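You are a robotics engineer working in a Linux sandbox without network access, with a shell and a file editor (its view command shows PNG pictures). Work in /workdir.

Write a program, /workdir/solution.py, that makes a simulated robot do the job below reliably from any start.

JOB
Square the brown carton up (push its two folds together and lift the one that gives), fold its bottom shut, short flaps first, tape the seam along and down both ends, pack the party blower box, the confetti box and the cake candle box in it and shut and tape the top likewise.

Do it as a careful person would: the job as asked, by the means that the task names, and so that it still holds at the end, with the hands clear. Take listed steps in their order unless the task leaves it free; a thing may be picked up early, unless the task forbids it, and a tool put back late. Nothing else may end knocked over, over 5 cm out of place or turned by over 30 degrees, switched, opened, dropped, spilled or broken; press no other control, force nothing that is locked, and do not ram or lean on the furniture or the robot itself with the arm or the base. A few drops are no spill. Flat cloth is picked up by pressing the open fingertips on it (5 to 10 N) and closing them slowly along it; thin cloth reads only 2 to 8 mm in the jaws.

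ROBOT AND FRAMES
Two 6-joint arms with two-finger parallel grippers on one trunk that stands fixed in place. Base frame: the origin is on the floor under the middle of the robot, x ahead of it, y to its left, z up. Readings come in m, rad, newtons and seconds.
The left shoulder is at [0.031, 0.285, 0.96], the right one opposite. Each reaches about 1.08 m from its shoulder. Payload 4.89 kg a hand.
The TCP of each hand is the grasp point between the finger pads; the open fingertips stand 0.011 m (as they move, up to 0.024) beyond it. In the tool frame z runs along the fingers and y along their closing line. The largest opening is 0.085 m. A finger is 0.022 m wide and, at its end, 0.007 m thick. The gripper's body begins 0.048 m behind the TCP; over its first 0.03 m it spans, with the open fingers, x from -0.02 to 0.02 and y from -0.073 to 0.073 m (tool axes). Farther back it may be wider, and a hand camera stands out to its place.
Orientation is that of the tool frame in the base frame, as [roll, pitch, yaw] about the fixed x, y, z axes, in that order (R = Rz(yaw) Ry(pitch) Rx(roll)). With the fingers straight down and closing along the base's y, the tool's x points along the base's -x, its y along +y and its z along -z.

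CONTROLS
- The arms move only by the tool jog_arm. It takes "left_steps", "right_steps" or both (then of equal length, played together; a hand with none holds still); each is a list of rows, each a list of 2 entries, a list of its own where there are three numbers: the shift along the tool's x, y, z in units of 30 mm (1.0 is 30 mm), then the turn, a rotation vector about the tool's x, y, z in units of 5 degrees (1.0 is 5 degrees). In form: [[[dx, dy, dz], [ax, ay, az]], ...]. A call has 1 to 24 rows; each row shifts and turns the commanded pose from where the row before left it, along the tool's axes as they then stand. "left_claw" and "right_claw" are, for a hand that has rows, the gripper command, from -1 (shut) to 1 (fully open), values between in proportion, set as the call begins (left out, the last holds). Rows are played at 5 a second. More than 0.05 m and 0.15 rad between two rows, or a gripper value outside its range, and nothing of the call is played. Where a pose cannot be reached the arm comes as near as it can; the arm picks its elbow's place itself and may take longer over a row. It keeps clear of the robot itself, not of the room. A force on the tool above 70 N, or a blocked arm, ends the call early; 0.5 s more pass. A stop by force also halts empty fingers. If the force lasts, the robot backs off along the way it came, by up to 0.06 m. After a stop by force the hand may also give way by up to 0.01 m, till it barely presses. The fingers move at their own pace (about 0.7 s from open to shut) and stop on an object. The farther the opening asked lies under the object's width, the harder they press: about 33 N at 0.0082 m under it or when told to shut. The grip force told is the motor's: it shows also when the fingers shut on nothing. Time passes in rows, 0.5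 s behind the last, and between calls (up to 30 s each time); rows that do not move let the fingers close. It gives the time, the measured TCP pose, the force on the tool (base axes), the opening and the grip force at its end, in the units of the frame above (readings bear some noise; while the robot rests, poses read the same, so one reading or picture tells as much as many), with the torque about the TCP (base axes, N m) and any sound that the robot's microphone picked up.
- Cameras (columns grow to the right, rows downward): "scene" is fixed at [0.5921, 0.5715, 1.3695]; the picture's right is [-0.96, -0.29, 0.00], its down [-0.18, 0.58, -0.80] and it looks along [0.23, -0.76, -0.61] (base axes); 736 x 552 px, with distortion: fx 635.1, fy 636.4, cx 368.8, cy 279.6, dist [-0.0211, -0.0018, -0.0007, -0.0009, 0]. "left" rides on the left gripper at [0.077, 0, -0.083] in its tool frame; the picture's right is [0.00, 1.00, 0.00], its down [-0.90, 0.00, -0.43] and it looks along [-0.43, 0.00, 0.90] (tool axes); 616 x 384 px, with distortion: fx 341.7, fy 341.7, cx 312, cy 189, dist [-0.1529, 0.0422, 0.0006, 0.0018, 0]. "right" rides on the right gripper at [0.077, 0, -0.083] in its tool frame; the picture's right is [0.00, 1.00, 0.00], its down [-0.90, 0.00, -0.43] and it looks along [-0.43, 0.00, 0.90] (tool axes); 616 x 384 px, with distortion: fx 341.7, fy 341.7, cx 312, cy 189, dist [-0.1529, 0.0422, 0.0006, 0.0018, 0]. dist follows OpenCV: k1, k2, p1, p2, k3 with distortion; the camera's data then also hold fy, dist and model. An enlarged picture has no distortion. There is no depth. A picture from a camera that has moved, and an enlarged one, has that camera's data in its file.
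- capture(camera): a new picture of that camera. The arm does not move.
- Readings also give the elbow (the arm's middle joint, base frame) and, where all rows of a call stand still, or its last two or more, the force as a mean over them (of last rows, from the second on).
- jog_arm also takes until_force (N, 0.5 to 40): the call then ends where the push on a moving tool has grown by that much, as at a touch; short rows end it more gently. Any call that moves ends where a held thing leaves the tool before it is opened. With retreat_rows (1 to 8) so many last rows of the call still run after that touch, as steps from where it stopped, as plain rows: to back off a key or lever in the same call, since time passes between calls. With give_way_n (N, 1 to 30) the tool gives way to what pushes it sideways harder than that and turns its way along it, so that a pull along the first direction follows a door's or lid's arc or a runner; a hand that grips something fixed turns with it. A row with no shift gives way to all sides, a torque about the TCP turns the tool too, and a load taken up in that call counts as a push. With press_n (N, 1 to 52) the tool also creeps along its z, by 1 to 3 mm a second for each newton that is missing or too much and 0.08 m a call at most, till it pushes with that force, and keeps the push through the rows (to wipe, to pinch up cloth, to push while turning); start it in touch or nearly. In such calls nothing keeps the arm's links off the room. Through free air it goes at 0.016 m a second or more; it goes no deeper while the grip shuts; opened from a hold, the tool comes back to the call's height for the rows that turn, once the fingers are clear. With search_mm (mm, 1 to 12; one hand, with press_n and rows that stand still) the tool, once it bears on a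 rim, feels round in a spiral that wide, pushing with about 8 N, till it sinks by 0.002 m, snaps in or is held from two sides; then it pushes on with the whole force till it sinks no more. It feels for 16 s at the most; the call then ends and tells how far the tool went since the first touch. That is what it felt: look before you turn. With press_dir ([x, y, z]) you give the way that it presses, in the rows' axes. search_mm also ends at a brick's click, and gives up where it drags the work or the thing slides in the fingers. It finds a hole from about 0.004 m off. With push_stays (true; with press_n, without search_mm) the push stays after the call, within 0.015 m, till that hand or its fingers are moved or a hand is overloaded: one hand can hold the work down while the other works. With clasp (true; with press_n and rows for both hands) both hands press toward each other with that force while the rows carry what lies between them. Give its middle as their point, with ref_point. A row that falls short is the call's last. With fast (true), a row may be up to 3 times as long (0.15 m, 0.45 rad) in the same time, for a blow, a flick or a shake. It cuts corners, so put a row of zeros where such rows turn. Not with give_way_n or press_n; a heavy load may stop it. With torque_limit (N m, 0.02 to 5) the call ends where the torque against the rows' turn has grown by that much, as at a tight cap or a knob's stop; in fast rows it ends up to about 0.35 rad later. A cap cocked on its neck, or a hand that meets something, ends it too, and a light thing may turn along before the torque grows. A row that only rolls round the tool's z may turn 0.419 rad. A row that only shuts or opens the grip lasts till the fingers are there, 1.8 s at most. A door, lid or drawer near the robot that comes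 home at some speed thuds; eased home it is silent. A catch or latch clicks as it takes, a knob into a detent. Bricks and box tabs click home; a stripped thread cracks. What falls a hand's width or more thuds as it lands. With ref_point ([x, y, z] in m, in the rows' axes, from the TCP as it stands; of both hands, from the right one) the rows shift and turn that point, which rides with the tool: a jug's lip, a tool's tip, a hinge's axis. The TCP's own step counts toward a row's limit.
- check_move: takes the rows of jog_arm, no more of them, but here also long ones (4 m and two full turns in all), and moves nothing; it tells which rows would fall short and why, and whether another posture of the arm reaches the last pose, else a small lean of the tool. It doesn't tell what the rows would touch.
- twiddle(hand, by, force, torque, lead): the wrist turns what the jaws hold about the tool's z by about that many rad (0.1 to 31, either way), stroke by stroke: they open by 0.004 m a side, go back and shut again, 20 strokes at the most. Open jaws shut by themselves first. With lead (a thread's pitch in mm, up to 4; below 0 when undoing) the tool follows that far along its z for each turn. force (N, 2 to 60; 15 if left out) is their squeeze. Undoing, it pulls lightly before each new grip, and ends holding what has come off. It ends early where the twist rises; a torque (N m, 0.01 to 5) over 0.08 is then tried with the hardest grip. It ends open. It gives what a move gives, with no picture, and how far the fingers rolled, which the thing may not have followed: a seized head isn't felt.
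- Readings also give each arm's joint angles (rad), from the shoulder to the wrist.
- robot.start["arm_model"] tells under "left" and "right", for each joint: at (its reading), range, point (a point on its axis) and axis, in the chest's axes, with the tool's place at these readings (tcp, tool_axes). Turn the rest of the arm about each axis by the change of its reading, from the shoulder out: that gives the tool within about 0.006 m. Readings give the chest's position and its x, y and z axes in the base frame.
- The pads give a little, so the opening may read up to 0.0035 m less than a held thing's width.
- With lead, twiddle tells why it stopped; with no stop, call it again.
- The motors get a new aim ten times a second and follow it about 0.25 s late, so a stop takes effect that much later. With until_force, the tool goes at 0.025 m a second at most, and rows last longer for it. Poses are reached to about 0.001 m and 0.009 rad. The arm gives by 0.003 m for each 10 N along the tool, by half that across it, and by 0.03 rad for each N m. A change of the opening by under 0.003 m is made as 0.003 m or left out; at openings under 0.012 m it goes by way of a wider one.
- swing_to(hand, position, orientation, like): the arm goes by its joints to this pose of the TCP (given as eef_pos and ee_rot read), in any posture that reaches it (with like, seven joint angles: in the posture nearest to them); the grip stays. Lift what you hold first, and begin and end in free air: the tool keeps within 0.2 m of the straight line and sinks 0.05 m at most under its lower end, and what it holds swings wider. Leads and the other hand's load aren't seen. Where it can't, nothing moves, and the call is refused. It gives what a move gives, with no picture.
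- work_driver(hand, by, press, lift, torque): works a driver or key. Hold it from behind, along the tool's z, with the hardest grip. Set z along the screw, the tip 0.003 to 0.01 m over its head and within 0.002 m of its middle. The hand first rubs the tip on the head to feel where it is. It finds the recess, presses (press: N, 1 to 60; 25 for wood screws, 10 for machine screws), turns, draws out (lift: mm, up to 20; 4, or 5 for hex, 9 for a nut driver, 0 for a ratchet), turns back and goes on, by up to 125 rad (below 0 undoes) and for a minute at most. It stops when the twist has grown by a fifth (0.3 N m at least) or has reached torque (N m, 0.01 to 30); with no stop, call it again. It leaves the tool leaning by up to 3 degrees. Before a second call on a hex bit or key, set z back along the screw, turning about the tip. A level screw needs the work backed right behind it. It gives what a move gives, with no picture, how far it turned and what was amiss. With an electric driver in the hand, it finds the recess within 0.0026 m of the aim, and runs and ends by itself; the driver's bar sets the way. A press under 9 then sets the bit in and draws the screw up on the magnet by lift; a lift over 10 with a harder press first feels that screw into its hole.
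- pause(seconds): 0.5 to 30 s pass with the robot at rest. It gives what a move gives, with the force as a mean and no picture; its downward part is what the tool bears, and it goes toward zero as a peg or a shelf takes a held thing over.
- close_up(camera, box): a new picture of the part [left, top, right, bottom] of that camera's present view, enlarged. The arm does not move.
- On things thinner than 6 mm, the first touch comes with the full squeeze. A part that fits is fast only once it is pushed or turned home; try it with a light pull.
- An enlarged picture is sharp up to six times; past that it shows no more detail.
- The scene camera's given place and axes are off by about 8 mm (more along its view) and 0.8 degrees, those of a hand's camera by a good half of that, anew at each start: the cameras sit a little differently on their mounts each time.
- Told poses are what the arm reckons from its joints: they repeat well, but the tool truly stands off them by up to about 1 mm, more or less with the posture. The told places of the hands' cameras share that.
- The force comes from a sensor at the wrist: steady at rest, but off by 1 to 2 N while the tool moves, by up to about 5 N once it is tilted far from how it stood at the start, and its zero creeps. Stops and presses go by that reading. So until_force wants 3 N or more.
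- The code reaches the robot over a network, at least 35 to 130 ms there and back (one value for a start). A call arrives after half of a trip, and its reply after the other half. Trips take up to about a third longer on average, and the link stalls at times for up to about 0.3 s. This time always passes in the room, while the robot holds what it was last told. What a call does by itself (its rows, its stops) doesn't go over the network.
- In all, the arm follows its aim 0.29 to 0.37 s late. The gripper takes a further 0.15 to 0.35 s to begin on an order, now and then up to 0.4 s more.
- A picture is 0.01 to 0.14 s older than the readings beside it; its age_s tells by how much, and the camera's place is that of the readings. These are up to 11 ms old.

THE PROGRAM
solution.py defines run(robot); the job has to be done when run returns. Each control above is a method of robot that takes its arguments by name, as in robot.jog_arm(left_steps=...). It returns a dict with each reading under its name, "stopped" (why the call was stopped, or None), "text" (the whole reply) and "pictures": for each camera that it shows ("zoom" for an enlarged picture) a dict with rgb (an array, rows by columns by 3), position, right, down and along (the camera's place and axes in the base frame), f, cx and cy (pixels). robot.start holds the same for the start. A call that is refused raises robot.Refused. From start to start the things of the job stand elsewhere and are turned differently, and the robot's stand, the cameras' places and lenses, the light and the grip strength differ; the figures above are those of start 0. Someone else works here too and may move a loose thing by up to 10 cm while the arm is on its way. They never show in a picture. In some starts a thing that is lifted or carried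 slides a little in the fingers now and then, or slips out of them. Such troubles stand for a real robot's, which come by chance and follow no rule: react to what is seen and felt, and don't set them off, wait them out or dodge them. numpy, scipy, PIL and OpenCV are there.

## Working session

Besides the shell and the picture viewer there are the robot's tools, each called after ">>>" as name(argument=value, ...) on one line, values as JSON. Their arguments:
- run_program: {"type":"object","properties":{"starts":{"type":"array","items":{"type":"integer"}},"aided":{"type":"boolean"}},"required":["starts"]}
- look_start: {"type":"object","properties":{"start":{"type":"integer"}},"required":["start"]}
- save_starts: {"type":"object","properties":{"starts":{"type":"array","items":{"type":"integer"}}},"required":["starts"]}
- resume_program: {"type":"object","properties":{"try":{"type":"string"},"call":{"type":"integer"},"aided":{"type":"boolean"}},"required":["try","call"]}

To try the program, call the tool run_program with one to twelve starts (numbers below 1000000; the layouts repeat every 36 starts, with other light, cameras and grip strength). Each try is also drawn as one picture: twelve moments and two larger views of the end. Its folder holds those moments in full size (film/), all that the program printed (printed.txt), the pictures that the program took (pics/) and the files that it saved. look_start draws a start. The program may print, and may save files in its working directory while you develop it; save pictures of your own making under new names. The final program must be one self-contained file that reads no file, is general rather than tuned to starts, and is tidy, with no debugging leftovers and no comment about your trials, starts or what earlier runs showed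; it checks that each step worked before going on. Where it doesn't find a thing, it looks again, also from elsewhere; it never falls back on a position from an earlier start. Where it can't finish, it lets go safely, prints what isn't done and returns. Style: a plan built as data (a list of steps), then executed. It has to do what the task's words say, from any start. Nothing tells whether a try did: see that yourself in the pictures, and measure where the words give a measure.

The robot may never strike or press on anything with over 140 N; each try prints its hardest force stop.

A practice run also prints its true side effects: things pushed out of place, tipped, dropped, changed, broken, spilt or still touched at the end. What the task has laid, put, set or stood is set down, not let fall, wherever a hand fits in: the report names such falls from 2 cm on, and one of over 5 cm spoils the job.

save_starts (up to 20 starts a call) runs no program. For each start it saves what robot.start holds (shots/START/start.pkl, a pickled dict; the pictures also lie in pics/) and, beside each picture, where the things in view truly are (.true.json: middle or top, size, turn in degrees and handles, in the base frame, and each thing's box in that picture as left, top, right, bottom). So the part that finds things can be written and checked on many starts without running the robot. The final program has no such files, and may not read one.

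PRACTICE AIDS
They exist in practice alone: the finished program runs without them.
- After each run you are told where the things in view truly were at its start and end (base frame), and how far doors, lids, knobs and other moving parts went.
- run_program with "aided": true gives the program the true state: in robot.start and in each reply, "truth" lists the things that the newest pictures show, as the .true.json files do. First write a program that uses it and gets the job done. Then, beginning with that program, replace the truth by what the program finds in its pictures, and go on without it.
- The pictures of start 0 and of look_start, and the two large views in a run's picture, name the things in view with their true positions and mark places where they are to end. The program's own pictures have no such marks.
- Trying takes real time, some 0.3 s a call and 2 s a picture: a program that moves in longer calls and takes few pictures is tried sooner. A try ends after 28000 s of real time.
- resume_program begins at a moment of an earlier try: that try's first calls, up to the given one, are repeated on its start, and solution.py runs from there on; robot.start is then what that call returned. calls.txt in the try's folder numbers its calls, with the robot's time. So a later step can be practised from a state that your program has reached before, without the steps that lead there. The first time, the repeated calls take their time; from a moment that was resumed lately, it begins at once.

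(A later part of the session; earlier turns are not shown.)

```bash
cd /workdir; wc -l src/* dev/*.py; cat src/a_geo.py src/b_motion.py src/c_world.py
```

```text
   195 src/a_geo.py
   170 src/b_motion.py
   116 src/c_world.py
   252 src/d_vision.py
    64 src/e_job.py
   497 src/f_steps.py
    35 src/g_main.py
   109 dev/aid.py
    14 dev/build.py
    31 dev/clasp.py
    19 dev/data.py
    12 dev/dr.py
    90 dev/dry.py
    89 dev/dry2.py
    13 dev/e1.py
    20 dev/edges.py
    16 dev/lay2.py
    13 dev/lay3.py
     7 dev/layouts.py
   143 dev/lib0.py
    40 dev/lib1.py
    13 dev/mont.py
    29 dev/old_long.py
    48 dev/old_stand.py
     7 dev/resume.py
    30 dev/vis.py
     1 dev/x1.py
    30 dev/x_cal.py
    14 dev/x_ends.py
    14 dev/x_t.py
  2131 total
"""Square up a flat carton, close and tape its bottom, pack three boxes, close and tape its top.

Poses are 4 x 4 matrices in the base frame, lengths are in metres and angles in degrees.
"""
import re
from collections import namedtuple
from dataclasses import dataclass, replace
from itertools import product

import cv2
import numpy as np
from scipy.optimize import least_squares
from scipy.spatial.transform import Rotation

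HANDS = ("left", "right")
UP = np.array([0.0, 0.0, 1.0])
TABLE = 0.74


class Trouble(Exception):
    """A move or a step did not come out as it should."""


# ---------------------------------------------------------------- geometry

def sin(angle):
    return np.sin(np.radians(angle))


def cos(angle):
    return np.cos(np.radians(angle))


def unit(vector):
    vector = np.asarray(vector, float)
    return vector / np.linalg.norm(vector, axis=-1, keepdims=True)


def wrap(angle, period=360.0):
    return (angle + period / 2) % period - period / 2


def pose_of(point=(0, 0, 0), axes=np.eye(3)):
    pose = np.eye(4)
    pose[:3, :3], pose[:3, 3] = axes, point
    return pose


def shift(x=0.0, y=0.0, z=0.0):
    return pose_of((x, y, z))


def turn(x=0.0, y=0.0, z=0.0):
    """The turn by a rotation vector."""
    return pose_of(axes=cv2.Rodrigues(np.radians([x, y, z]).astype(float))[0])


def flat_pose(x, y, heading, z=TABLE):
    return shift(x, y, z) @ turn(z=heading)


def heading_of(pose):
    return np.degrees(np.arctan2(pose[1, 0], pose[0, 0]))


def inverse(pose):
    return pose_of(-pose[:3, :3].T @ pose[:3, 3], pose[:3, :3].T)


def apply(pose, points):
    return np.asarray(points, float) @ pose[:3, :3].T + pose[:3, 3]


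def aim(point, along, side, tip=0.0):
    """The tool pose with its fingers along one way, its camera to one side and, so far ahead, this point."""
    z = unit(along)
    x = unit(np.asarray(side, float) - z * np.dot(side, z))
    return pose_of(np.asarray(point, float) - tip * z, np.column_stack([x, np.cross(z, x), z]))


def turn_between(a, b):
    return Rotation.from_matrix(a[:3, :3].T @ b[:3, :3]).as_rotvec(degrees=True)


def apart(a, b):
    """Distance and angle between two poses."""
    return np.linalg.norm(a[:3, 3] - b[:3, 3]), np.linalg.norm(turn_between(a, b))


def blend(a, b, share):
    return shift(*(b[:3, 3] - a[:3, 3]) * share) @ a @ turn(*turn_between(a, b) * share)


Block = namedtuple("Block", "pose half")


def distance_to(block, points):
    """Signed distance of points from a block."""
    over = np.abs(apply(inverse(block.pose), points)) - block.half
    return np.linalg.norm(np.maximum(over, 0), axis=-1) + np.minimum(over.max(axis=-1), 0)


def footprint(block):
    """Points round a block's outline, just over the table."""
    side = np.linspace(-1, 1, 13)
    ring = [(a, b, 0) for a, b in product(side, side) if max(abs(a), abs(b)) == 1]
    return apply(block.pose, np.array(ring) * block.half) * [1, 1, 0] + UP * (TABLE + 0.005)


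def gap_between(a, b):
    return min(distance_to(a, footprint(b)).min(), distance_to(b, footprint(a)).min())


# ---------------------------------------------------------------- kinematics

SHOULDER = np.array([0.06, -0.42, 0.96])
UPPER_ARM, FOREARM, WRIST_SIDE, WRIST_OUT, HAND = 0.425, 0.392, 0.134, 0.1, 0.242
JOINT_LOW = np.array([-2.9, -1.6, 0.22, -1.1, 0.25, -3.02])
JOINT_HIGH = np.array([2.9, 1.9, 2.8, 4.7, 2.89, 3.02])
MIRROR = {"left": np.diag([1.0, -1.0, 1.0, 1.0]), "right": np.eye(4)}


def fingertip(opening):
    """How far the fingertips stand beyond the TCP."""
    return 0.024 - 0.013 * (opening / 0.085) ** 2


def joints_for(hand, pose):
    """The six joint angles (rad) of a tool pose, or None where it is out of reach."""
    tool = MIRROR[hand] @ pose @ MIRROR[hand]
    x_tool, z_tool = tool[:3, 0], tool[:3, 2]
    wrist = tool[:3, 3] - HAND * z_tool - SHOULDER
    radius = np.hypot(wrist[0], wrist[1])
    if radius < 0.25:
        return None
    pan = np.arctan2(wrist[1], wrist[0]) - np.arcsin(WRIST_SIDE / radius)
    out, side = np.array([np.cos(pan), np.sin(pan), 0]), np.array([-np.sin(pan), np.cos(pan), 0])
    pitch = np.arctan2(-z_tool @ out, -z_tool[2])
    link = np.cos(pitch) * out - np.sin(pitch) * UP
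    far, high = (wrist - WRIST_OUT * link) @ out, (wrist - WRIST_OUT * link)[2]
    bend = (far ** 2 + high ** 2 - UPPER_ARM ** 2 - FOREARM ** 2) / (2 * UPPER_ARM * FOREARM)
    if abs(bend) > 1:
        return None
    elbow = np.arccos(bend)
    lift = np.arctan2(far, high) - np.arctan2(FOREARM * np.sin(elbow), UPPER_ARM + FOREARM * bend)
    roll = np.arctan2(np.cross(-link, x_tool) @ z_tool, -link @ x_tool)
    angles = np.array([pan, lift, elbow, lift + elbow - pitch, np.arccos(np.clip(z_tool @ side, -1, 1)), roll])
    return angles if np.all((angles > JOINT_LOW) & (angles < JOINT_HIGH)) else None


def arm_at(hand, angles):
    """The tool pose at these joint angles and the points along the arm from the shoulder to the wrist."""
    pan, lift, elbow, nod, swing, roll = angles
    out, side = np.array([np.cos(pan), np.sin(pan), 0]), np.array([-np.sin(pan), np.cos(pan), 0])
    pitch = lift + elbow - nod
    upper = SHOULDER + UPPER_ARM * (np.sin(lift) * out + np.cos(lift) * UP)
    fore = upper + FOREARM * (np.sin(lift + elbow) * out + np.cos(lift + elbow) * UP)
    link = np.cos(pitch) * out - np.sin(pitch) * UP
    wrist = fore + WRIST_SIDE * side + WRIST_OUT * link
    z_tool = -(np.sin(pitch) * out + np.cos(pitch) * UP) * np.sin(swing) + side * np.cos(swing)
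    x_tool = -link * np.cos(roll) - np.cross(z_tool, link) * np.sin(roll)
    tool = aim(wrist + HAND * z_tool, z_tool, x_tool)
    points = [SHOULDER + WRIST_SIDE * side, upper + WRIST_SIDE * side, upper, fore, fore + WRIST_SIDE * side, wrist]
    return MIRROR[hand] @ tool @ MIRROR[hand], apply(MIRROR[hand], points)


def reaches(hand, poses):
    """Whether the arm can follow these poses without a leap of its joints."""
    angles = [joints_for(hand, pose) for pose in poses]
    return all(q is not None for q in angles) and all(np.abs(a - b).max() < 2 for a, b in zip(angles, angles[1:]))


def balls(start, end, radius, count):
    return np.column_stack([np.linspace(start, end, count), np.full(count, radius)])


def gripper_balls(opening):
    """Balls (x, y, z, radius) that fill the gripper and its camera, in the tool frame."""
    tip, knuckle = fingertip(opening), 0.042 + 0.013 * min(1, opening / 0.05)
    parts = [balls((0, 0, -0.26), (0, 0, -0.11), 0.04, 6), balls((-0.04, 0, -0.11), (0.085, 0, -0.098), 0.018, 6)]
    for way in (1, -1):
        parts.append(balls((0, way * 0.02, -0.08), (0, way * knuckle, -0.062), 0.019, 3))
        parts.append(balls((0, way * (opening / 2 + 0.012), tip - 0.045), (0, way * (opening / 2 + 0.004), tip - 0.009), 0.009, 3))
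    return np.vstack(parts)


def arm_balls(hand, angles, carried):
    """Balls that fill the arm and what it carries, in the base frame."""
    tool, points = arm_at(hand, angles)
    links = zip(points, points[1:], (0.055, 0.058, 0.04, 0.042, 0.042), (7, 3, 9, 4, 3))
    return np.vstack([balls(*link) for link in links] + [np.column_stack([apply(tool, carried[:, :3]), carried[:, 3]])])


def gap_of_balls(a, b):
    return (np.linalg.norm(a[:, None, :3] - b[None, :, :3], axis=2) - a[:, None, 3] - b[None, :, 3]).min()


# ---------------------------------------------------------------- motion

REST = {"left": aim((0.48, 0.30, 1.12), -UP, (-1, 0, 0)), "right": aim((0.48, -0.50, 1.12), -UP, (-1, 0, 0))}


def rows_along(poses):
    return [[((inverse(a) @ b)[:3, 3] / 0.03).tolist(), (turn_between(a, b) / 5).tolist()] for a, b in zip(poses, poses[1:])]


class Arms:
    """Both arms: paths of poses, moves through free air, pushes and grips."""

    def __init__(self, robot, obstacles):
        self.robot, self.obstacles, self.reading = robot, obstacles, robot.start
        self.aimed = {hand: self.pose(hand) for hand in HANDS}
        self.holding = set()
        self.load = {hand: np.zeros((0, 4)) for hand in HANDS}

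    def pose(self, hand):
        return pose_of(self.reading[hand + "_eef_pos"], Rotation.from_euler("xyz", self.reading[hand + "_ee_rot"]).as_matrix())

    def force(self, hand):
        return np.array(self.reading[hand + "_wrist_force"], float)

    def opening(self, hand):
        return self.reading[hand + "_grip_width"]

    def joints(self, hand):
        return np.array(self.reading[hand + "_joint angles"], float)[[0, 1, 3, 4, 5, 6]]

    def carried(self, hand):
        return np.vstack([gripper_balls(self.opening(hand)), self.load[hand]])

    def forget_aims(self):
        self.aimed = {hand: self.pose(hand) for hand in HANDS}

    def follow(self, step=0.03, swing=7.0, rest=0, grips=None, until=None, **paths):
        """Takes the hands through their poses, side by side. Returns whether a touch ended it."""
        paths = {hand: path if isinstance(path, list) else [path] for hand, path in paths.items()}
        dense = {hand: [self.aimed[hand]] for hand in paths}
        for goals in zip(*paths.values()):
            spans = np.array([apart(dense[hand][-1], goal) for hand, goal in zip(paths, goals)]) / (step, swing)
            count = max(1, int(np.ceil(spans.max() - 1e-6)))
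            for hand, goal in zip(paths, goals):
                start = dense[hand][-1]
                dense[hand] += [blend(start, goal, (k + 1) / count) for k in range(count)]
        ahead = {hand: poses[1:] + [poses[-1]] * rest for hand, poses in dense.items()}
        options = {hand + "_claw": float(np.clip(width / 0.0425 - 1, -1, 1)) for hand, width in (grips or {}).items()}
        if until:
            options["until_force"] = until
        while any(ahead.values()):
            played = self.play({hand: poses[:24] for hand, poses in ahead.items()}, options)
            if played is None:
                return True
            ahead = {hand: poses[played:] for hand, poses in ahead.items()}
        return False

    def play(self, paths, options):
        """One call of the robot. Returns how many rows are done with, or None after a touch."""
        rows = {hand + "_steps": rows_along([self.aimed[hand]] + poses) for hand, poses in paths.items()}
        try:
            self.reading = self.robot.jog_arm(**rows, **options)
        except self.robot.Refused as refusal:
            raise Trouble(f"a move was refused: {refusal}") from refusal
        stop = self.reading["stopped"]
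        if not stop and "short" not in self.reading["text"]:
            self.aimed.update({hand: poses[-1] for hand, poses in paths.items()})
            return len(next(iter(paths.values())))
        self.forget_aims()
        if stop and "as much as was asked" in stop:
            return None
        lost = re.search(r"row (\d+) \((\w+) hand\): the held thing left", stop or "")
        if lost and lost[2] not in self.holding:
            return max(1, int(lost[1]) - 2)
        raise Trouble(f"a move ended early: {stop or 'out of reach'}")

    def nudge(self, step=0.03, **shifts):
        self.follow(step=step, **{hand: shift(*way) @ self.aimed[hand] for hand, way in shifts.items()})

    def grip(self, **widths):
        self.follow(rest=4, grips=widths, **{hand: self.aimed[hand] for hand in widths})

    def take(self, hand, width, least, most, what):
        """Closes the fingers to that width and checks that the thing is between them."""
        self.grip(**{hand: width})
        self.holding.add(hand)
        if not least < self.opening(hand) < most:
            raise Trouble(f"{what} is not in the fingers, which read {self.opening(hand):.3f} m")

    def release(self, hand, width):
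        self.holding.discard(hand)
        self.load[hand] = np.zeros((0, 4))
        self.grip(**{hand: width})

    def push(self, newtons, within, give=0.0004, zero=None, **ways):
        """Advances hands along their ways till each bears with that force; give is in m per newton."""
        zero = zero or {hand: self.force(hand) for hand in ways}
        gone = dict.fromkeys(ways, 0.0)
        while max(gone.values()) < within:
            lack = {hand: newtons + (self.force(hand) - zero[hand]) @ way for hand, way in ways.items()}
            if max(lack.values()) < 0.15 * newtons:
                return
            strides = {hand: float(np.clip(lack[hand] * give, 0, 0.007)) for hand in ways}
            self.follow(step=0.004, rest=1, **{hand: shift(*way * strides[hand]) @ self.aimed[hand] for hand, way in ways.items()})
            gone = {hand: gone[hand] + strides[hand] for hand in ways}
        raise Trouble("a push met nothing")

    def gaps(self, hand, postures):
        """The least gaps between the arm in these postures and the room, and between it and the other arm."""
        other = HANDS[1 - HANDS.index(hand)]
        beside, carried = arm_balls(other, self.joints(other), self.carried(other)), self.carried(hand)
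        own = np.vstack([arm_balls(hand, angles, carried) for angles in postures])
        room = min((distance_to(block, own[:, :3]) - own[:, 3]).min() for block in self.obstacles())
        return room, gap_of_balls(own, beside) - 0.01

    def fits(self, hand, pose, gap=0.02):
        angles = joints_for(hand, pose)
        return angles is not None and min(self.gaps(hand, [angles])) > gap

    def allowed(self, hand, postures):
        """Whether the robot itself finds the arm clear of the other one along this way."""
        picks = np.unique(np.linspace(0, len(postures) - 1, 24).round().astype(int))
        rows = rows_along([self.aimed[hand]] + [arm_at(hand, postures[pick])[0] for pick in picks])
        try:
            return "short" not in self.robot.check_move(**{hand + "_steps": rows})["text"]
        except self.robot.Refused:
            return False

    def way_to(self, hand, goal):
        """Joint angles along a clear way: the straight one, or else a higher one or one by the arm's own side."""
        start, end = self.joints(hand), joints_for(hand, goal)
        if end is None:
            raise Trouble(f"the {hand} hand cannot reach where it has to go")
        wanted = min(0.035, min(self.gaps(hand, [start, end])) - 0.004)
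        middle = REST[hand][:3, 3] + (0.05, 0, 0.1)

        def raised(pose, lift, share):
            return joints_for(hand, shift(*lift * UP + share * (middle - pose[:3, 3])) @ pose)

        tight, detours = [], ((0, 0), (0.06, 0), (0.12, 0.15), (0.15, 0.4), (0, 0.4), (0.1, 0.8))
        for a, b in sorted(product(range(len(detours)), repeat=2), key=sum):
            stops = [start, raised(self.pose(hand), *detours[a]) if a else start, raised(goal, *detours[b]), end]
            if any(stop is None for stop in stops):
                continue
            way = np.vstack([np.linspace(p, q, 2 + int(np.abs(q - p).max() / 0.1))[1:] for p, q in zip(stops, stops[1:])])
            room, between = self.gaps(hand, way)
            if min(room, between) < wanted:
                tight.append((min(room, between), between, way))
            elif between > 0.1 or self.allowed(hand, way):
                return way
        for gap, between, way in sorted(tight, key=lambda found: -found[0])[:6]:
            if gap > min(wanted, 0.0) and (between > 0.1 or self.allowed(hand, way)):
                return way
        raise Trouble(f"the {hand} hand has no clear way")

    def travel(self, hand, goal, grip=None):
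        """Goes through free air by the joints."""
        poses, kept = [arm_at(hand, angles)[0] for angles in self.way_to(hand, goal)], [self.aimed[hand]]
        for pose, after in zip(poses, poses[1:]):
            far, angle = apart(kept[-1], after)
            if far > 0.04 or angle > 8:
                kept.append(pose)
        self.follow(step=0.045, swing=8.3, grips=None if grip is None else {hand: grip}, **{hand: kept[1:] + [goal]})

    def retire(self, *hands):
        for hand in hands:
            if apart(self.aimed[hand], REST[hand])[0] > 0.01:
                self.travel(hand, REST[hand])


# ---------------------------------------------------------------- the things

LONG, SHORT, WALL, FLAP, CARD = 0.223, 0.153, 0.101, 0.076, 0.0035
FRONT, LEFT, BACK, RIGHT = range(4)
BOXES = {"party blower box": (0.12, 0.05, 0.035), "confetti box": (0.08, 0.052, 0.032),
         "cake candle box": (0.09, 0.045, 0.024)}
BOARD = (0.17, 0.28, 0.011)

# The tape gun's frame lies in its roller, with x from the handle to the roller and y toward the roll.
GUN_HEIGHT, ROLLER = 0.029, 0.012
GUN_GRIP = shift(-0.195, 0.033) @ turn(y=-45) @ turn(x=180)
GUN_BALLS = np.vstack([balls((-0.28, 0.033, 0), (-0.16, 0.033, 0), 0.018, 5), balls((-0.06, 0.02, 0), (-0.005, 0.005, 0), 0.03, 3),
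                       [(-0.1035, 0.059, 0, 0.058)]])


@dataclass(frozen=True)
class Carton:
    """The carton as a tube of four walls, with the flaps of the end that is being worked on.

    Its frame lies on the table under its middle, with y along the long walls. Standing, the end that
    is worked on is on top; lying, it points along -x and the back wall is the roof.
    """
    x: float
    y: float
    heading: float
    corner: float = 2.0
    flaps: tuple = (0.0, 0.0, 0.0, 0.0)
    lying: bool = True
    sealed: bool = False

    @property
    def frame(self):
        return flat_pose(self.x, self.y, self.heading)

    @property
    def half_depth(self):
        return SHORT / 2 * sin(self.corner)

    @property
    def skew(self):
        """How far the front wall's middle lies to the left of the carton's."""
        return SHORT / 2 * cos(self.corner)

    @property
    def middle(self):
        return self.half_depth + CARD / 2 if self.lying else WALL / 2 + (CARD if self.sealed else FLAP)

    @property
    def rim(self):
        return self.middle + WALL / 2

    @property
    def body(self):
        """The frame in the middle of the tube, with z out of the end that is worked on."""
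        return self.frame @ shift(z=self.middle) @ turn(y=-90 * self.lying)

    @property
    def block(self):
        ahead = WALL / 2 + FLAP * max(0.0, cos(min(np.abs(self.flaps))))
        behind = WALL / 2 + (CARD if self.sealed else FLAP)
        flare = FLAP * max(0.0, sin(-min(self.flaps)))
        half = np.array([self.half_depth + CARD + flare, LONG / 2 + abs(self.skew), (ahead + behind) / 2])
        return Block(self.body @ shift(z=(ahead - behind) / 2), half)

    def plates(self):
        """The walls and the flaps as thin blocks: x along the rim, y out of the carton, z away from the hinge."""
        plates, depth, skew = [], self.half_depth, self.skew
        walls = (((-depth, skew), 90, LONG), ((0, LONG / 2), self.corner - 90, SHORT),
                 ((depth, -skew), -90, LONG), ((0, -LONG / 2), self.corner + 90, SHORT))
        for ((x, y), heading, width), fold in zip(walls, self.flaps):
            wall, hinge = self.body @ shift(x, y) @ turn(z=heading), WALL / 2 - (CARD if width == SHORT else 0)
            plates.append(Block(wall, np.array([width / 2, CARD / 2, hinge])))
            flap = np.array([width / 2 - (0.004 if width == SHORT else 0.002), CARD / 2, FLAP / 2])
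            plates.append(Block(wall @ shift(z=hinge) @ turn(x=fold) @ shift(z=FLAP / 2), flap))
            plates.append(Block(wall @ shift(z=-hinge) @ turn(x=180 - 90 * self.sealed) @ shift(z=FLAP / 2), flap))
        return plates

    def at(self, frame, **changes):
        return replace(self, x=frame[0, 3], y=frame[1, 3], heading=heading_of(frame), **changes)


def gun_blocks(gun):
    return [Block(gun @ shift(-0.075, 0.05), np.array([0.088, 0.0625, GUN_HEIGHT])),
            Block(gun @ shift(-0.225, 0.033), np.array([0.07, 0.014, 0.018]))]


def box_block(name, pose):
    return Block(pose, np.array(BOXES[name]) / 2)


class World:
    """Where the things were last seen."""

    def __init__(self):
        self.edge = 0.5
        self.carton = self.gun = self.board = None
        self.boxes = {}
        self.held = set()

    def left_things(self):
        blocks = [box_block(name, pose) for name, pose in self.boxes.items() if name not in self.held]
        return blocks + ([] if self.board is None else [Block(self.board, np.array(BOARD) / 2)])

    def right_things(self):
        return [] if self.gun is None or "gun" in self.held else gun_blocks(self.gun)

    def obstacles(self):
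        """The table, the strip behind the work where other things stand, the robot's stand and the things of the job."""
        blocks = [Block(shift(self.edge + 0.4, 0, TABLE - 0.05), np.array([0.4, 1.0, 0.05])),
                  Block(shift(max(self.edge, 0.57) + 0.62, 0, TABLE + 0.1), np.array([0.2, 0.6, 0.1])),
                  Block(shift(0.02, 0, 0.4), np.array([0.19, 0.56, 0.41]))]
        if self.carton is not None and "carton" not in self.held:
            blocks.append(self.carton.block)
        return blocks + self.left_things() + self.right_things()
```

```bash
cd /workdir; cat src/d_vision.py src/e_job.py src/g_main.py
```

```text
# ---------------------------------------------------------------- seeing

CORNERS = np.array(list(product((-1.0, 1.0), repeat=3)))
HUES = {"party blower box": 181, "confetti box": -83, "cake candle box": 36}


def ramp(value, low, high):
    return np.clip((value - low) / (high - low), 0, 1)


def corners_of(block):
    return apply(block.pose, CORNERS * block.half)


def sample(image, pixels):
    """An image's values at (column, row) places, given as an array of rows by columns by 2."""
    return cv2.remap(image, pixels.astype(np.float32), None, cv2.INTER_LINEAR)


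class Mount:
    """How far a hand camera sits off its told place (m, degrees), and how well that is known."""

    def __init__(self):
        self.error = np.zeros(6)
        self.weight = np.diag(1 / np.array([0.004] * 3 + [0.45] * 3))


class View:
    """A picture without its distortion. Its colours are told by hue, strength and light, with the table as the gauge."""

    def __init__(self, picture, mount):
        self.mount = mount
        self.told = pose_of(picture["position"], np.column_stack([picture[axis] for axis in ("right", "down", "along")]))
        lens = np.array([[picture["f"], 0, picture["cx"]], [0, picture.get("fy", picture["f"]), picture["cy"]], [0, 0, 1]])
        self.focal, self.centre = 0.92 * picture["f"], lens[:2, 2]
        wider = np.array([[self.focal, 0, self.centre[0]], [0, self.focal, self.centre[1]], [0, 0, 1]])
        layers = np.dstack([picture["rgb"], np.ones(picture["rgb"].shape[:2])]).astype(np.float32)
        layers = cv2.undistort(layers, lens, np.array(picture.get("dist", np.zeros(5)), float), None, wider)
        self.rgb = cv2.GaussianBlur(layers[..., :3], (0, 0), 0.7)
        red, green, blue = np.log(self.rgb + 4).transpose(2, 0, 1)
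        u, v = red - green, blue - green
        mint = (u < -0.08) & (u > -0.4) & (np.abs(v) < 0.2) & (green > 4.3)
        gauge = (np.median(u[mint]), np.median(v[mint]), np.percentile(green[mint], 75)) if mint.mean() > 0.03 else (-0.19, -0.05, 5.2)
        u, v = u - gauge[0] - 0.19, v - gauge[1] - 0.05
        self.hue, self.strength, self.light = np.degrees(np.arctan2(v, u)), np.hypot(u, v), green - gauge[2]
        black = ramp(self.light, -1.0, -1.3) * ramp(self.strength, 0.25, 0.15)
        self.telling = cv2.erode(np.float32(layers[..., 3] > 0.99), np.ones((5, 5))) * (1 - black)

    def pose(self, error=None):
        error = self.mount.error if error is None else error
        return self.told @ shift(*error[:3]) @ turn(*error[3:])

    def pixels(self, points, error=None):
        local = apply(inverse(self.pose(error)), points)
        return local[..., :2] / np.maximum(local[..., 2:], 0.01) * self.focal + self.centre

    def on_level(self, pixels, height):
        """Where the rays through these pixels meet that height."""
        pose = self.pose()
        rays = np.insert((np.asarray(pixels) - self.centre) / self.focal, 2, 1, axis=-1) @ pose[:3, :3].T
        return pose[:3, 3] + rays * (height - pose[2, 3]) / np.minimum(rays[..., 2:], -1e-3)

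    def cover(self, solids):
        """The mask of the picture that these convex solids, each given by its corners, would fill."""
        mask = np.zeros(self.hue.shape, np.uint8)
        pixels = np.clip(self.pixels(np.vstack(solids)) * 8, -30000, 30000).astype(np.int32)
        for part in np.split(pixels, np.cumsum([len(solid) for solid in solids])[:-1]):
            cv2.fillConvexPoly(mask, cv2.convexHull(part), 1, shift=3)
        return mask

    def tinted(self, hue, width, weak, strong):
        return ramp(np.abs(wrap(self.hue - hue)), 1.4 * width, width) * ramp(self.strength, weak, strong)

    def colour(self, name):
        """How much each pixel has the colour of that thing, from 0 to 1."""
        if name == "table":
            return self.tinted(-162, 22, 0.08, 0.13) * ramp(self.strength, 0.5, 0.38)
        if name == "board":
            return self.tinted(-62, 18, 0.12, 0.17) * ramp(self.strength, 0.42, 0.34) * ramp(self.light, -0.7, -0.5)
        if name == "carton":
            return self.tinted(-55, 22, 0.2, 0.3) * (1 - ramp(self.strength, 0.42, 0.33) * ramp(self.light, -0.5, -0.35))
        if name == "tape":
            return self.tinted(-58, 16, 0.58, 0.72)
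        if name == "gun":
            return np.maximum(self.colour("tape"), self.tinted(-4, 14, 0.3, 0.5))
        return self.tinted(HUES[name], 11, *((0.15, 0.25) if name == "cake candle box" else (0.4, 0.55)))

    def evidence(self, name):
        """For each pixel, 1 where it speaks for that thing, -1 against it, and 0 where it is black or might be a label."""
        own = self.colour(name)
        if name in BOXES:
            against = np.maximum.reduce([self.colour(other) for other in ("table", "board", "carton", *BOXES) if other != name])
        elif name == "board":
            against = 1 - np.maximum.reduce([self.colour(box) for box in BOXES])
        else:
            against = 1.0
        return np.float32((own - (1 - own) * against) * self.telling)


def blobs(views, name, height, most=3):
    """Where the largest patches of a thing's colour lie, taken to be at that height."""
    places = []
    for view in views:
        mask = cv2.morphologyEx(np.uint8(view.colour(name) * view.telling > 0.5), cv2.MORPH_CLOSE, np.ones((9, 9)))
        _, _, stats, centres = cv2.connectedComponentsWithStats(mask)
        largest = [k for k in 1 + np.argsort(-stats[1:, cv2.CC_STAT_AREA])[:most] if stats[k, cv2.CC_STAT_AREA] > 60]
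        places += [view.on_level(centres[k], height)[:2] for k in largest]
    return places


Fit = namedtuple("Fit", "values score match")


def fit_shape(views, name, solids, starts, steps, tries=3):
    """Climbs from the best starts to the values for which solids(values) cover the most evidence for the thing."""
    maps = [view.evidence(name) for view in views]

    def tally(values, images):
        shape = solids(values)
        masks = [view.cover(shape) for view in views]
        return sum(cv2.mean(image, mask)[0] * cv2.countNonZero(mask) for image, mask in zip(images, masks))

    def climb(values):
        best, scale = tally(values, maps), 1.0
        while scale > 0.04:
            before = best
            for step in np.vstack([np.diag(steps), -np.diag(steps)]) * scale:
                while (score := tally(values + step, maps)) > best:
                    values, best = values + step, score
            scale *= 0.5 if best == before else 1.0
        return Fit(values, best, best / max(200.0, tally(values, [np.abs(image) for image in maps])))
    starts = sorted(np.array(starts, float), key=lambda values: -tally(values, maps))
    return max((climb(values) for values in starts[:tries]), key=lambda fit: fit.score)


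def steepness(view, pixels, normals, reach):
    """Along lines through the pixels, in half pixels: their places, and how fast the colour changes there."""
    lines = pixels[:, None] + np.arange(-reach, reach + 0.1, 0.5)[:, None] * normals[:, None]
    return lines, np.linalg.norm(sample(view.rgb, lines + 0.7 * normals[:, None]) - sample(view.rgb, lines - 0.7 * normals[:, None]), axis=2)


def outline_marks(view, plates, reach):
    """Points on the carton's outline as (plate, place in it), with their normals and where the picture has that edge."""
    marks, pixels, normals = [], [], []
    for index, plate in enumerate(plates):
        seen = view.pixels(corners_of(plate))
        hull = cv2.convexHull(np.float32(seen), returnPoints=False).ravel()
        for a, b in zip(hull, np.roll(hull, -1)):
            side = seen[b] - seen[a]
            for share in np.arange(4, np.hypot(*side) - 4, 4) / np.hypot(*side):
                marks.append((index, *(CORNERS[a] + share * (CORNERS[b] - CORNERS[a])) * plate.half))
                normals.append(unit((side[1], -side[0])))
    marks, normals = np.array(marks), np.array(normals)
    lines, steep = steepness(view, view.pixels(marked_points(plates, marks)), normals, reach)
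    brown, beside = np.float32(view.colour("carton")), 2.5 * normals[:, None]
    step = sample(brown, lines - beside) - sample(brown, lines + beside)
    rows, best = np.arange(len(marks)), np.argmax(steep * ramp(step, 0.3, 0.7), axis=1)
    around = np.clip(best[:, None] + np.arange(-2, 3), 0, steep.shape[1] - 1)
    pull = steep[rows[:, None], around] - steep[rows[:, None], around].min(axis=1, keepdims=True) + 1e-6
    edges = np.einsum("nk,nkd->nd", pull / pull.sum(axis=1, keepdims=True), lines[rows[:, None], around])
    outside = lines[:, [steep.shape[1] // 2]] + beside
    bare = sample(view.cover([corners_of(plate) for plate in plates]), outside)[:, 0] == 0
    told = sample(np.float32(view.telling), outside + beside)[:, 0] > 0.8
    good = bare & told & (step[rows, best] > 0.6)
    return marks[good], normals[good], edges[good], np.sum(bare & told)


def marked_points(plates, marks):
    poses = np.array([plate.pose for plate in plates])[marks[:, 0].astype(int)]
    return np.einsum("nij,nj->ni", poses[:, :3, :3], marks[:, 1:]) + poses[:, :3, 3]


def fit_outline(views, carton):
    """Fits the carton's outline, and with it the camera's mount. Returns the carton and the share of its outline found."""
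    mount = views[0].mount
    first = np.array([carton.x, carton.y, carton.heading, carton.corner, *carton.flaps])
    slack = np.array([0.02, 0.02, 5, 5 if carton.corner > 10 else 0.1, 2, 2, 2, 2])

    def shaped(values):
        return replace(carton, x=values[0], y=values[1], heading=values[2], corner=values[3], flaps=tuple(values[4:8]))

    def misses(values):
        plates = shaped(values).plates()
        return np.concatenate([np.sum((view.pixels(marked_points(plates, marks), values[8:]) - edges) * normals, axis=1)
                               for view, (marks, normals, edges, _) in zip(views, found)])

    def residuals(values):
        miss = misses(values)
        soft = np.sign(miss) * np.sqrt(np.log1p((miss / 0.8) ** 2)) * 0.5
        return np.concatenate([soft, (values[:8] - first) / slack, mount.weight @ (values[8:] - known)])
    known, values = mount.error, np.concatenate([first, mount.error])
    for reach in (9, 5, 3):
        found = [outline_marks(view, shaped(values).plates(), reach) for view in views]
        result = least_squares(residuals, values, x_scale=np.concatenate([slack, [0.004] * 3, [0.45] * 3]), ftol=1e-4)
        values, mount.error = result.x, result.x[8:]
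    share = np.sum(np.abs(misses(values)) < 1.5) / max(100, sum(marks[3] for marks in found))
    if share < 0.6:
        mount.error = known
    else:
        spread = np.linalg.inv(result.jac.T @ result.jac)[8:, 8:]
        mount.weight = np.linalg.cholesky(np.linalg.inv(spread)).T
    return shaped(values), share


def hidden(view, points, blocks):
    """Which points lie behind one of the blocks."""
    behind = np.zeros(len(points), bool)
    for block in blocks:
        eye, way = apply(inverse(block.pose), view.pose()[:3, 3]), (points - view.pose()[:3, 3]) @ block.pose[:3, :3] + 1e-9
        a, b = (-block.half - eye) / way, (block.half - eye) / way
        enter = np.minimum(a, b).max(axis=1)
        behind |= (enter < np.maximum(a, b).min(axis=1)) & (enter < 0.99)
    return behind


def fit_flaps(views, carton):
    """Tries each flap at all folds, for the one where its free edge shows and the card's colour is covered best."""
    maps = [view.evidence("carton") for view in views]

    def folded(wall, fold):
        return replace(carton, flaps=carton.flaps[:wall] + (fold,) + carton.flaps[wall + 1:])

    def score(wall, fold):
        plates = folded(wall, fold).plates()
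        solids, flap = [corners_of(plate) for plate in plates], plates.pop(3 * wall + 1)
        edge = apply(flap.pose, np.linspace((-0.9, 0, 1), (0.9, 0, 1), 24) * flap.half)
        total = -0.04 * abs(fold - carton.flaps[wall])
        for view, image in zip(views, maps):
            pixels = view.pixels(edge)
            normals = np.tile(unit((pixels[-1] - pixels[0])[::-1] * (1, -1)), (len(edge), 1))
            lines, steep = steepness(view, pixels, normals, 2)
            contrast = (steep / (sample(view.rgb, lines).mean(axis=2) + 15)).max(axis=1)
            total += np.sum(np.clip(contrast / 0.15 - 1, -1, 1)[~hidden(view, edge, plates)]) + np.sum(image * view.cover(solids)) / 60
        return total
    for wall, folds in ((FRONT, range(-60, 92, 3)), (BACK, range(-60, 92, 3)), (LEFT, range(-21, 130, 3)), (RIGHT, range(-21, 130, 3))):
        carton = folded(wall, max([carton.flaps[wall], *map(float, folds)], key=lambda fold: score(wall, fold)))
    return carton


def find_carton(views, guess, starts=()):
    """The carton near the guess or one of these (x, y, heading), and the share of its outline that shows there."""
    def shaped(values):
        return replace(guess, x=values[0], y=values[1], heading=values[2], corner=float(np.clip(values[3], 2, 178)))
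    starts = [(guess.x + x, guess.y + y, guess.heading) for x, y in product((0, -0.06, 0.06), repeat=2)] + list(starts)
    fit = fit_shape(views, "carton", lambda values: [corners_of(plate) for plate in shaped(values).plates()],
                    [(*start, guess.corner) for start in starts], (0.012, 0.012, 5, 6), tries=2)
    carton = shaped(fit.values)
    if not carton.lying:
        carton = fit_flaps(views, fit_outline(views, carton)[0] if False else carton)
    return fit_outline(views, carton)


# ---------------------------------------------------------------- looking

CAMERA = pose_of((0.077, 0, -0.083), np.column_stack([(0, 1, 0), unit((-0.903, 0, -0.43)), unit((-0.43, 0, 0.903))]))
SURVEY = [("left", (0.80, 0.17), 180, 72), ("left", (0.80, 0.05), 115, 58), ("left", (0.80, 0.10), -125, 62),
          ("right", (0.78, -0.48), 180, 72), ("right", (0.80, -0.10), -150, 66), ("right", (0.78, -0.28), -105, 56),
          ("right", (0.78, -0.33), 125, 62)]


def view_pose(target, azimuth, elevation, distance):
    """The tool pose whose camera sees the target from there, clear of the fingers."""
    out = np.array([cos(azimuth), sin(azimuth), 0])
    along = -out * cos(elevation - 5) - UP * sin(elevation - 5)
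    right = np.cross(out, UP)
    eye = np.asarray(target) + distance * (out * cos(elevation) + UP * sin(elevation))
    return pose_of(eye, np.column_stack([right, np.cross(along, right), along])) @ inverse(CAMERA)


class Job:
    """What the steps share: the arms, the cameras and what is known of the things."""

    def __init__(self, robot):
        self.robot, self.world = robot, World()
        self.arms = Arms(robot, self.world.obstacles)
        self.gun_grip = None
        self.packed = []

    def picture(self, camera):
        return self.robot.capture(camera=camera)["pictures"][camera]

    def look(self, hand, target, azimuth, elevation, distance):
        """Takes a picture of the target from there, or from as near there as the arm gets."""
        offsets = sorted(product((0, 15, -15, 30, -30, 50, -50), (0, 10, -10, 20), (0, 0.06)), key=lambda o: abs(o[0]) + 1.5 * abs(o[1]) + 300 * o[2])
        for round_, up, away in offsets:
            pose = view_pose(target, azimuth + round_, min(88, elevation + up), distance + away)
            if self.arms.fits(hand, pose, 0.03):
                self.arms.travel(hand, pose, grip=0.085)
                return self.picture(hand)
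        raise Trouble("there is no place to look from")

    def survey_pictures(self):
        pictures = []
        for hand, (x, y), azimuth, elevation in SURVEY:
            self.arms.retire(*(other for other in HANDS if other != hand))
            pictures.append(self.look(hand, (x, y, TABLE), azimuth, elevation, 0.48))
        return pictures

    def carton_pictures(self, guess, keep_left):
        self.world.carton = guess
        if not keep_left:
            self.arms.retire("left")
        views = ((-175, 60), (-110, 55)) if guess.lying else ((guess.heading - 125, 52), (guess.heading + 170, 62))
        return [self.look("right", guess.block.pose[:3, 3], azimuth, elevation, 0.48 if guess.lying else 0.44) for azimuth, elevation in views]

    def gun_pictures(self):
        gun = self.world.gun
        return [self.look("right", apply(gun, (-0.185, 0.04, 0)), 180, 76, 0.38)]

    def check_load(self, hand, name):
        pass

    def box_pictures(self, hand, name):
        return [self.picture(hand)]


# ---------------------------------------------------------------- the plan

Step = namedtuple("Step", "name act")

PLAN = [
    Step("find the things", lambda job: job.survey()),
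    Step("lay the flat carton ready", lay_ready),
    Step("square the carton up", square_up),
    Step("stand it up, bottom on top", stand_up),
    Step("make it stay square", true_up),
    Step("fold the bottom's short flaps", fold_short_flaps),
    Step("fold the bottom's long flaps", fold_long_flaps),
    Step("tape the bottom", tape_seam),
    Step("tip the carton on its side", tip_over),
    Step("stand it on its bottom", stand_up),
    Step("spread the long flaps", spread_long_flaps),
    *(Step("pack the " + name, lambda job, name=name: pack(job, name)) for name in BOXES),
    Step("fold the top's short flaps", fold_short_flaps),
    Step("fold the top's long flaps", fold_long_flaps),
    Step("tape the top", tape_seam),
    Step("take the hands away", lambda job: job.arms.retire(*HANDS)),
]


def run(robot):
    job = Job(robot)
    for number, step in enumerate(PLAN):
        try:
            job.note(step.name)
            step.act(job)
        except Trouble as trouble:
            print(f"Could not {step.name}: {trouble}. Not done: " + "; ".join(rest.name for rest in PLAN[number:]))
            return
```

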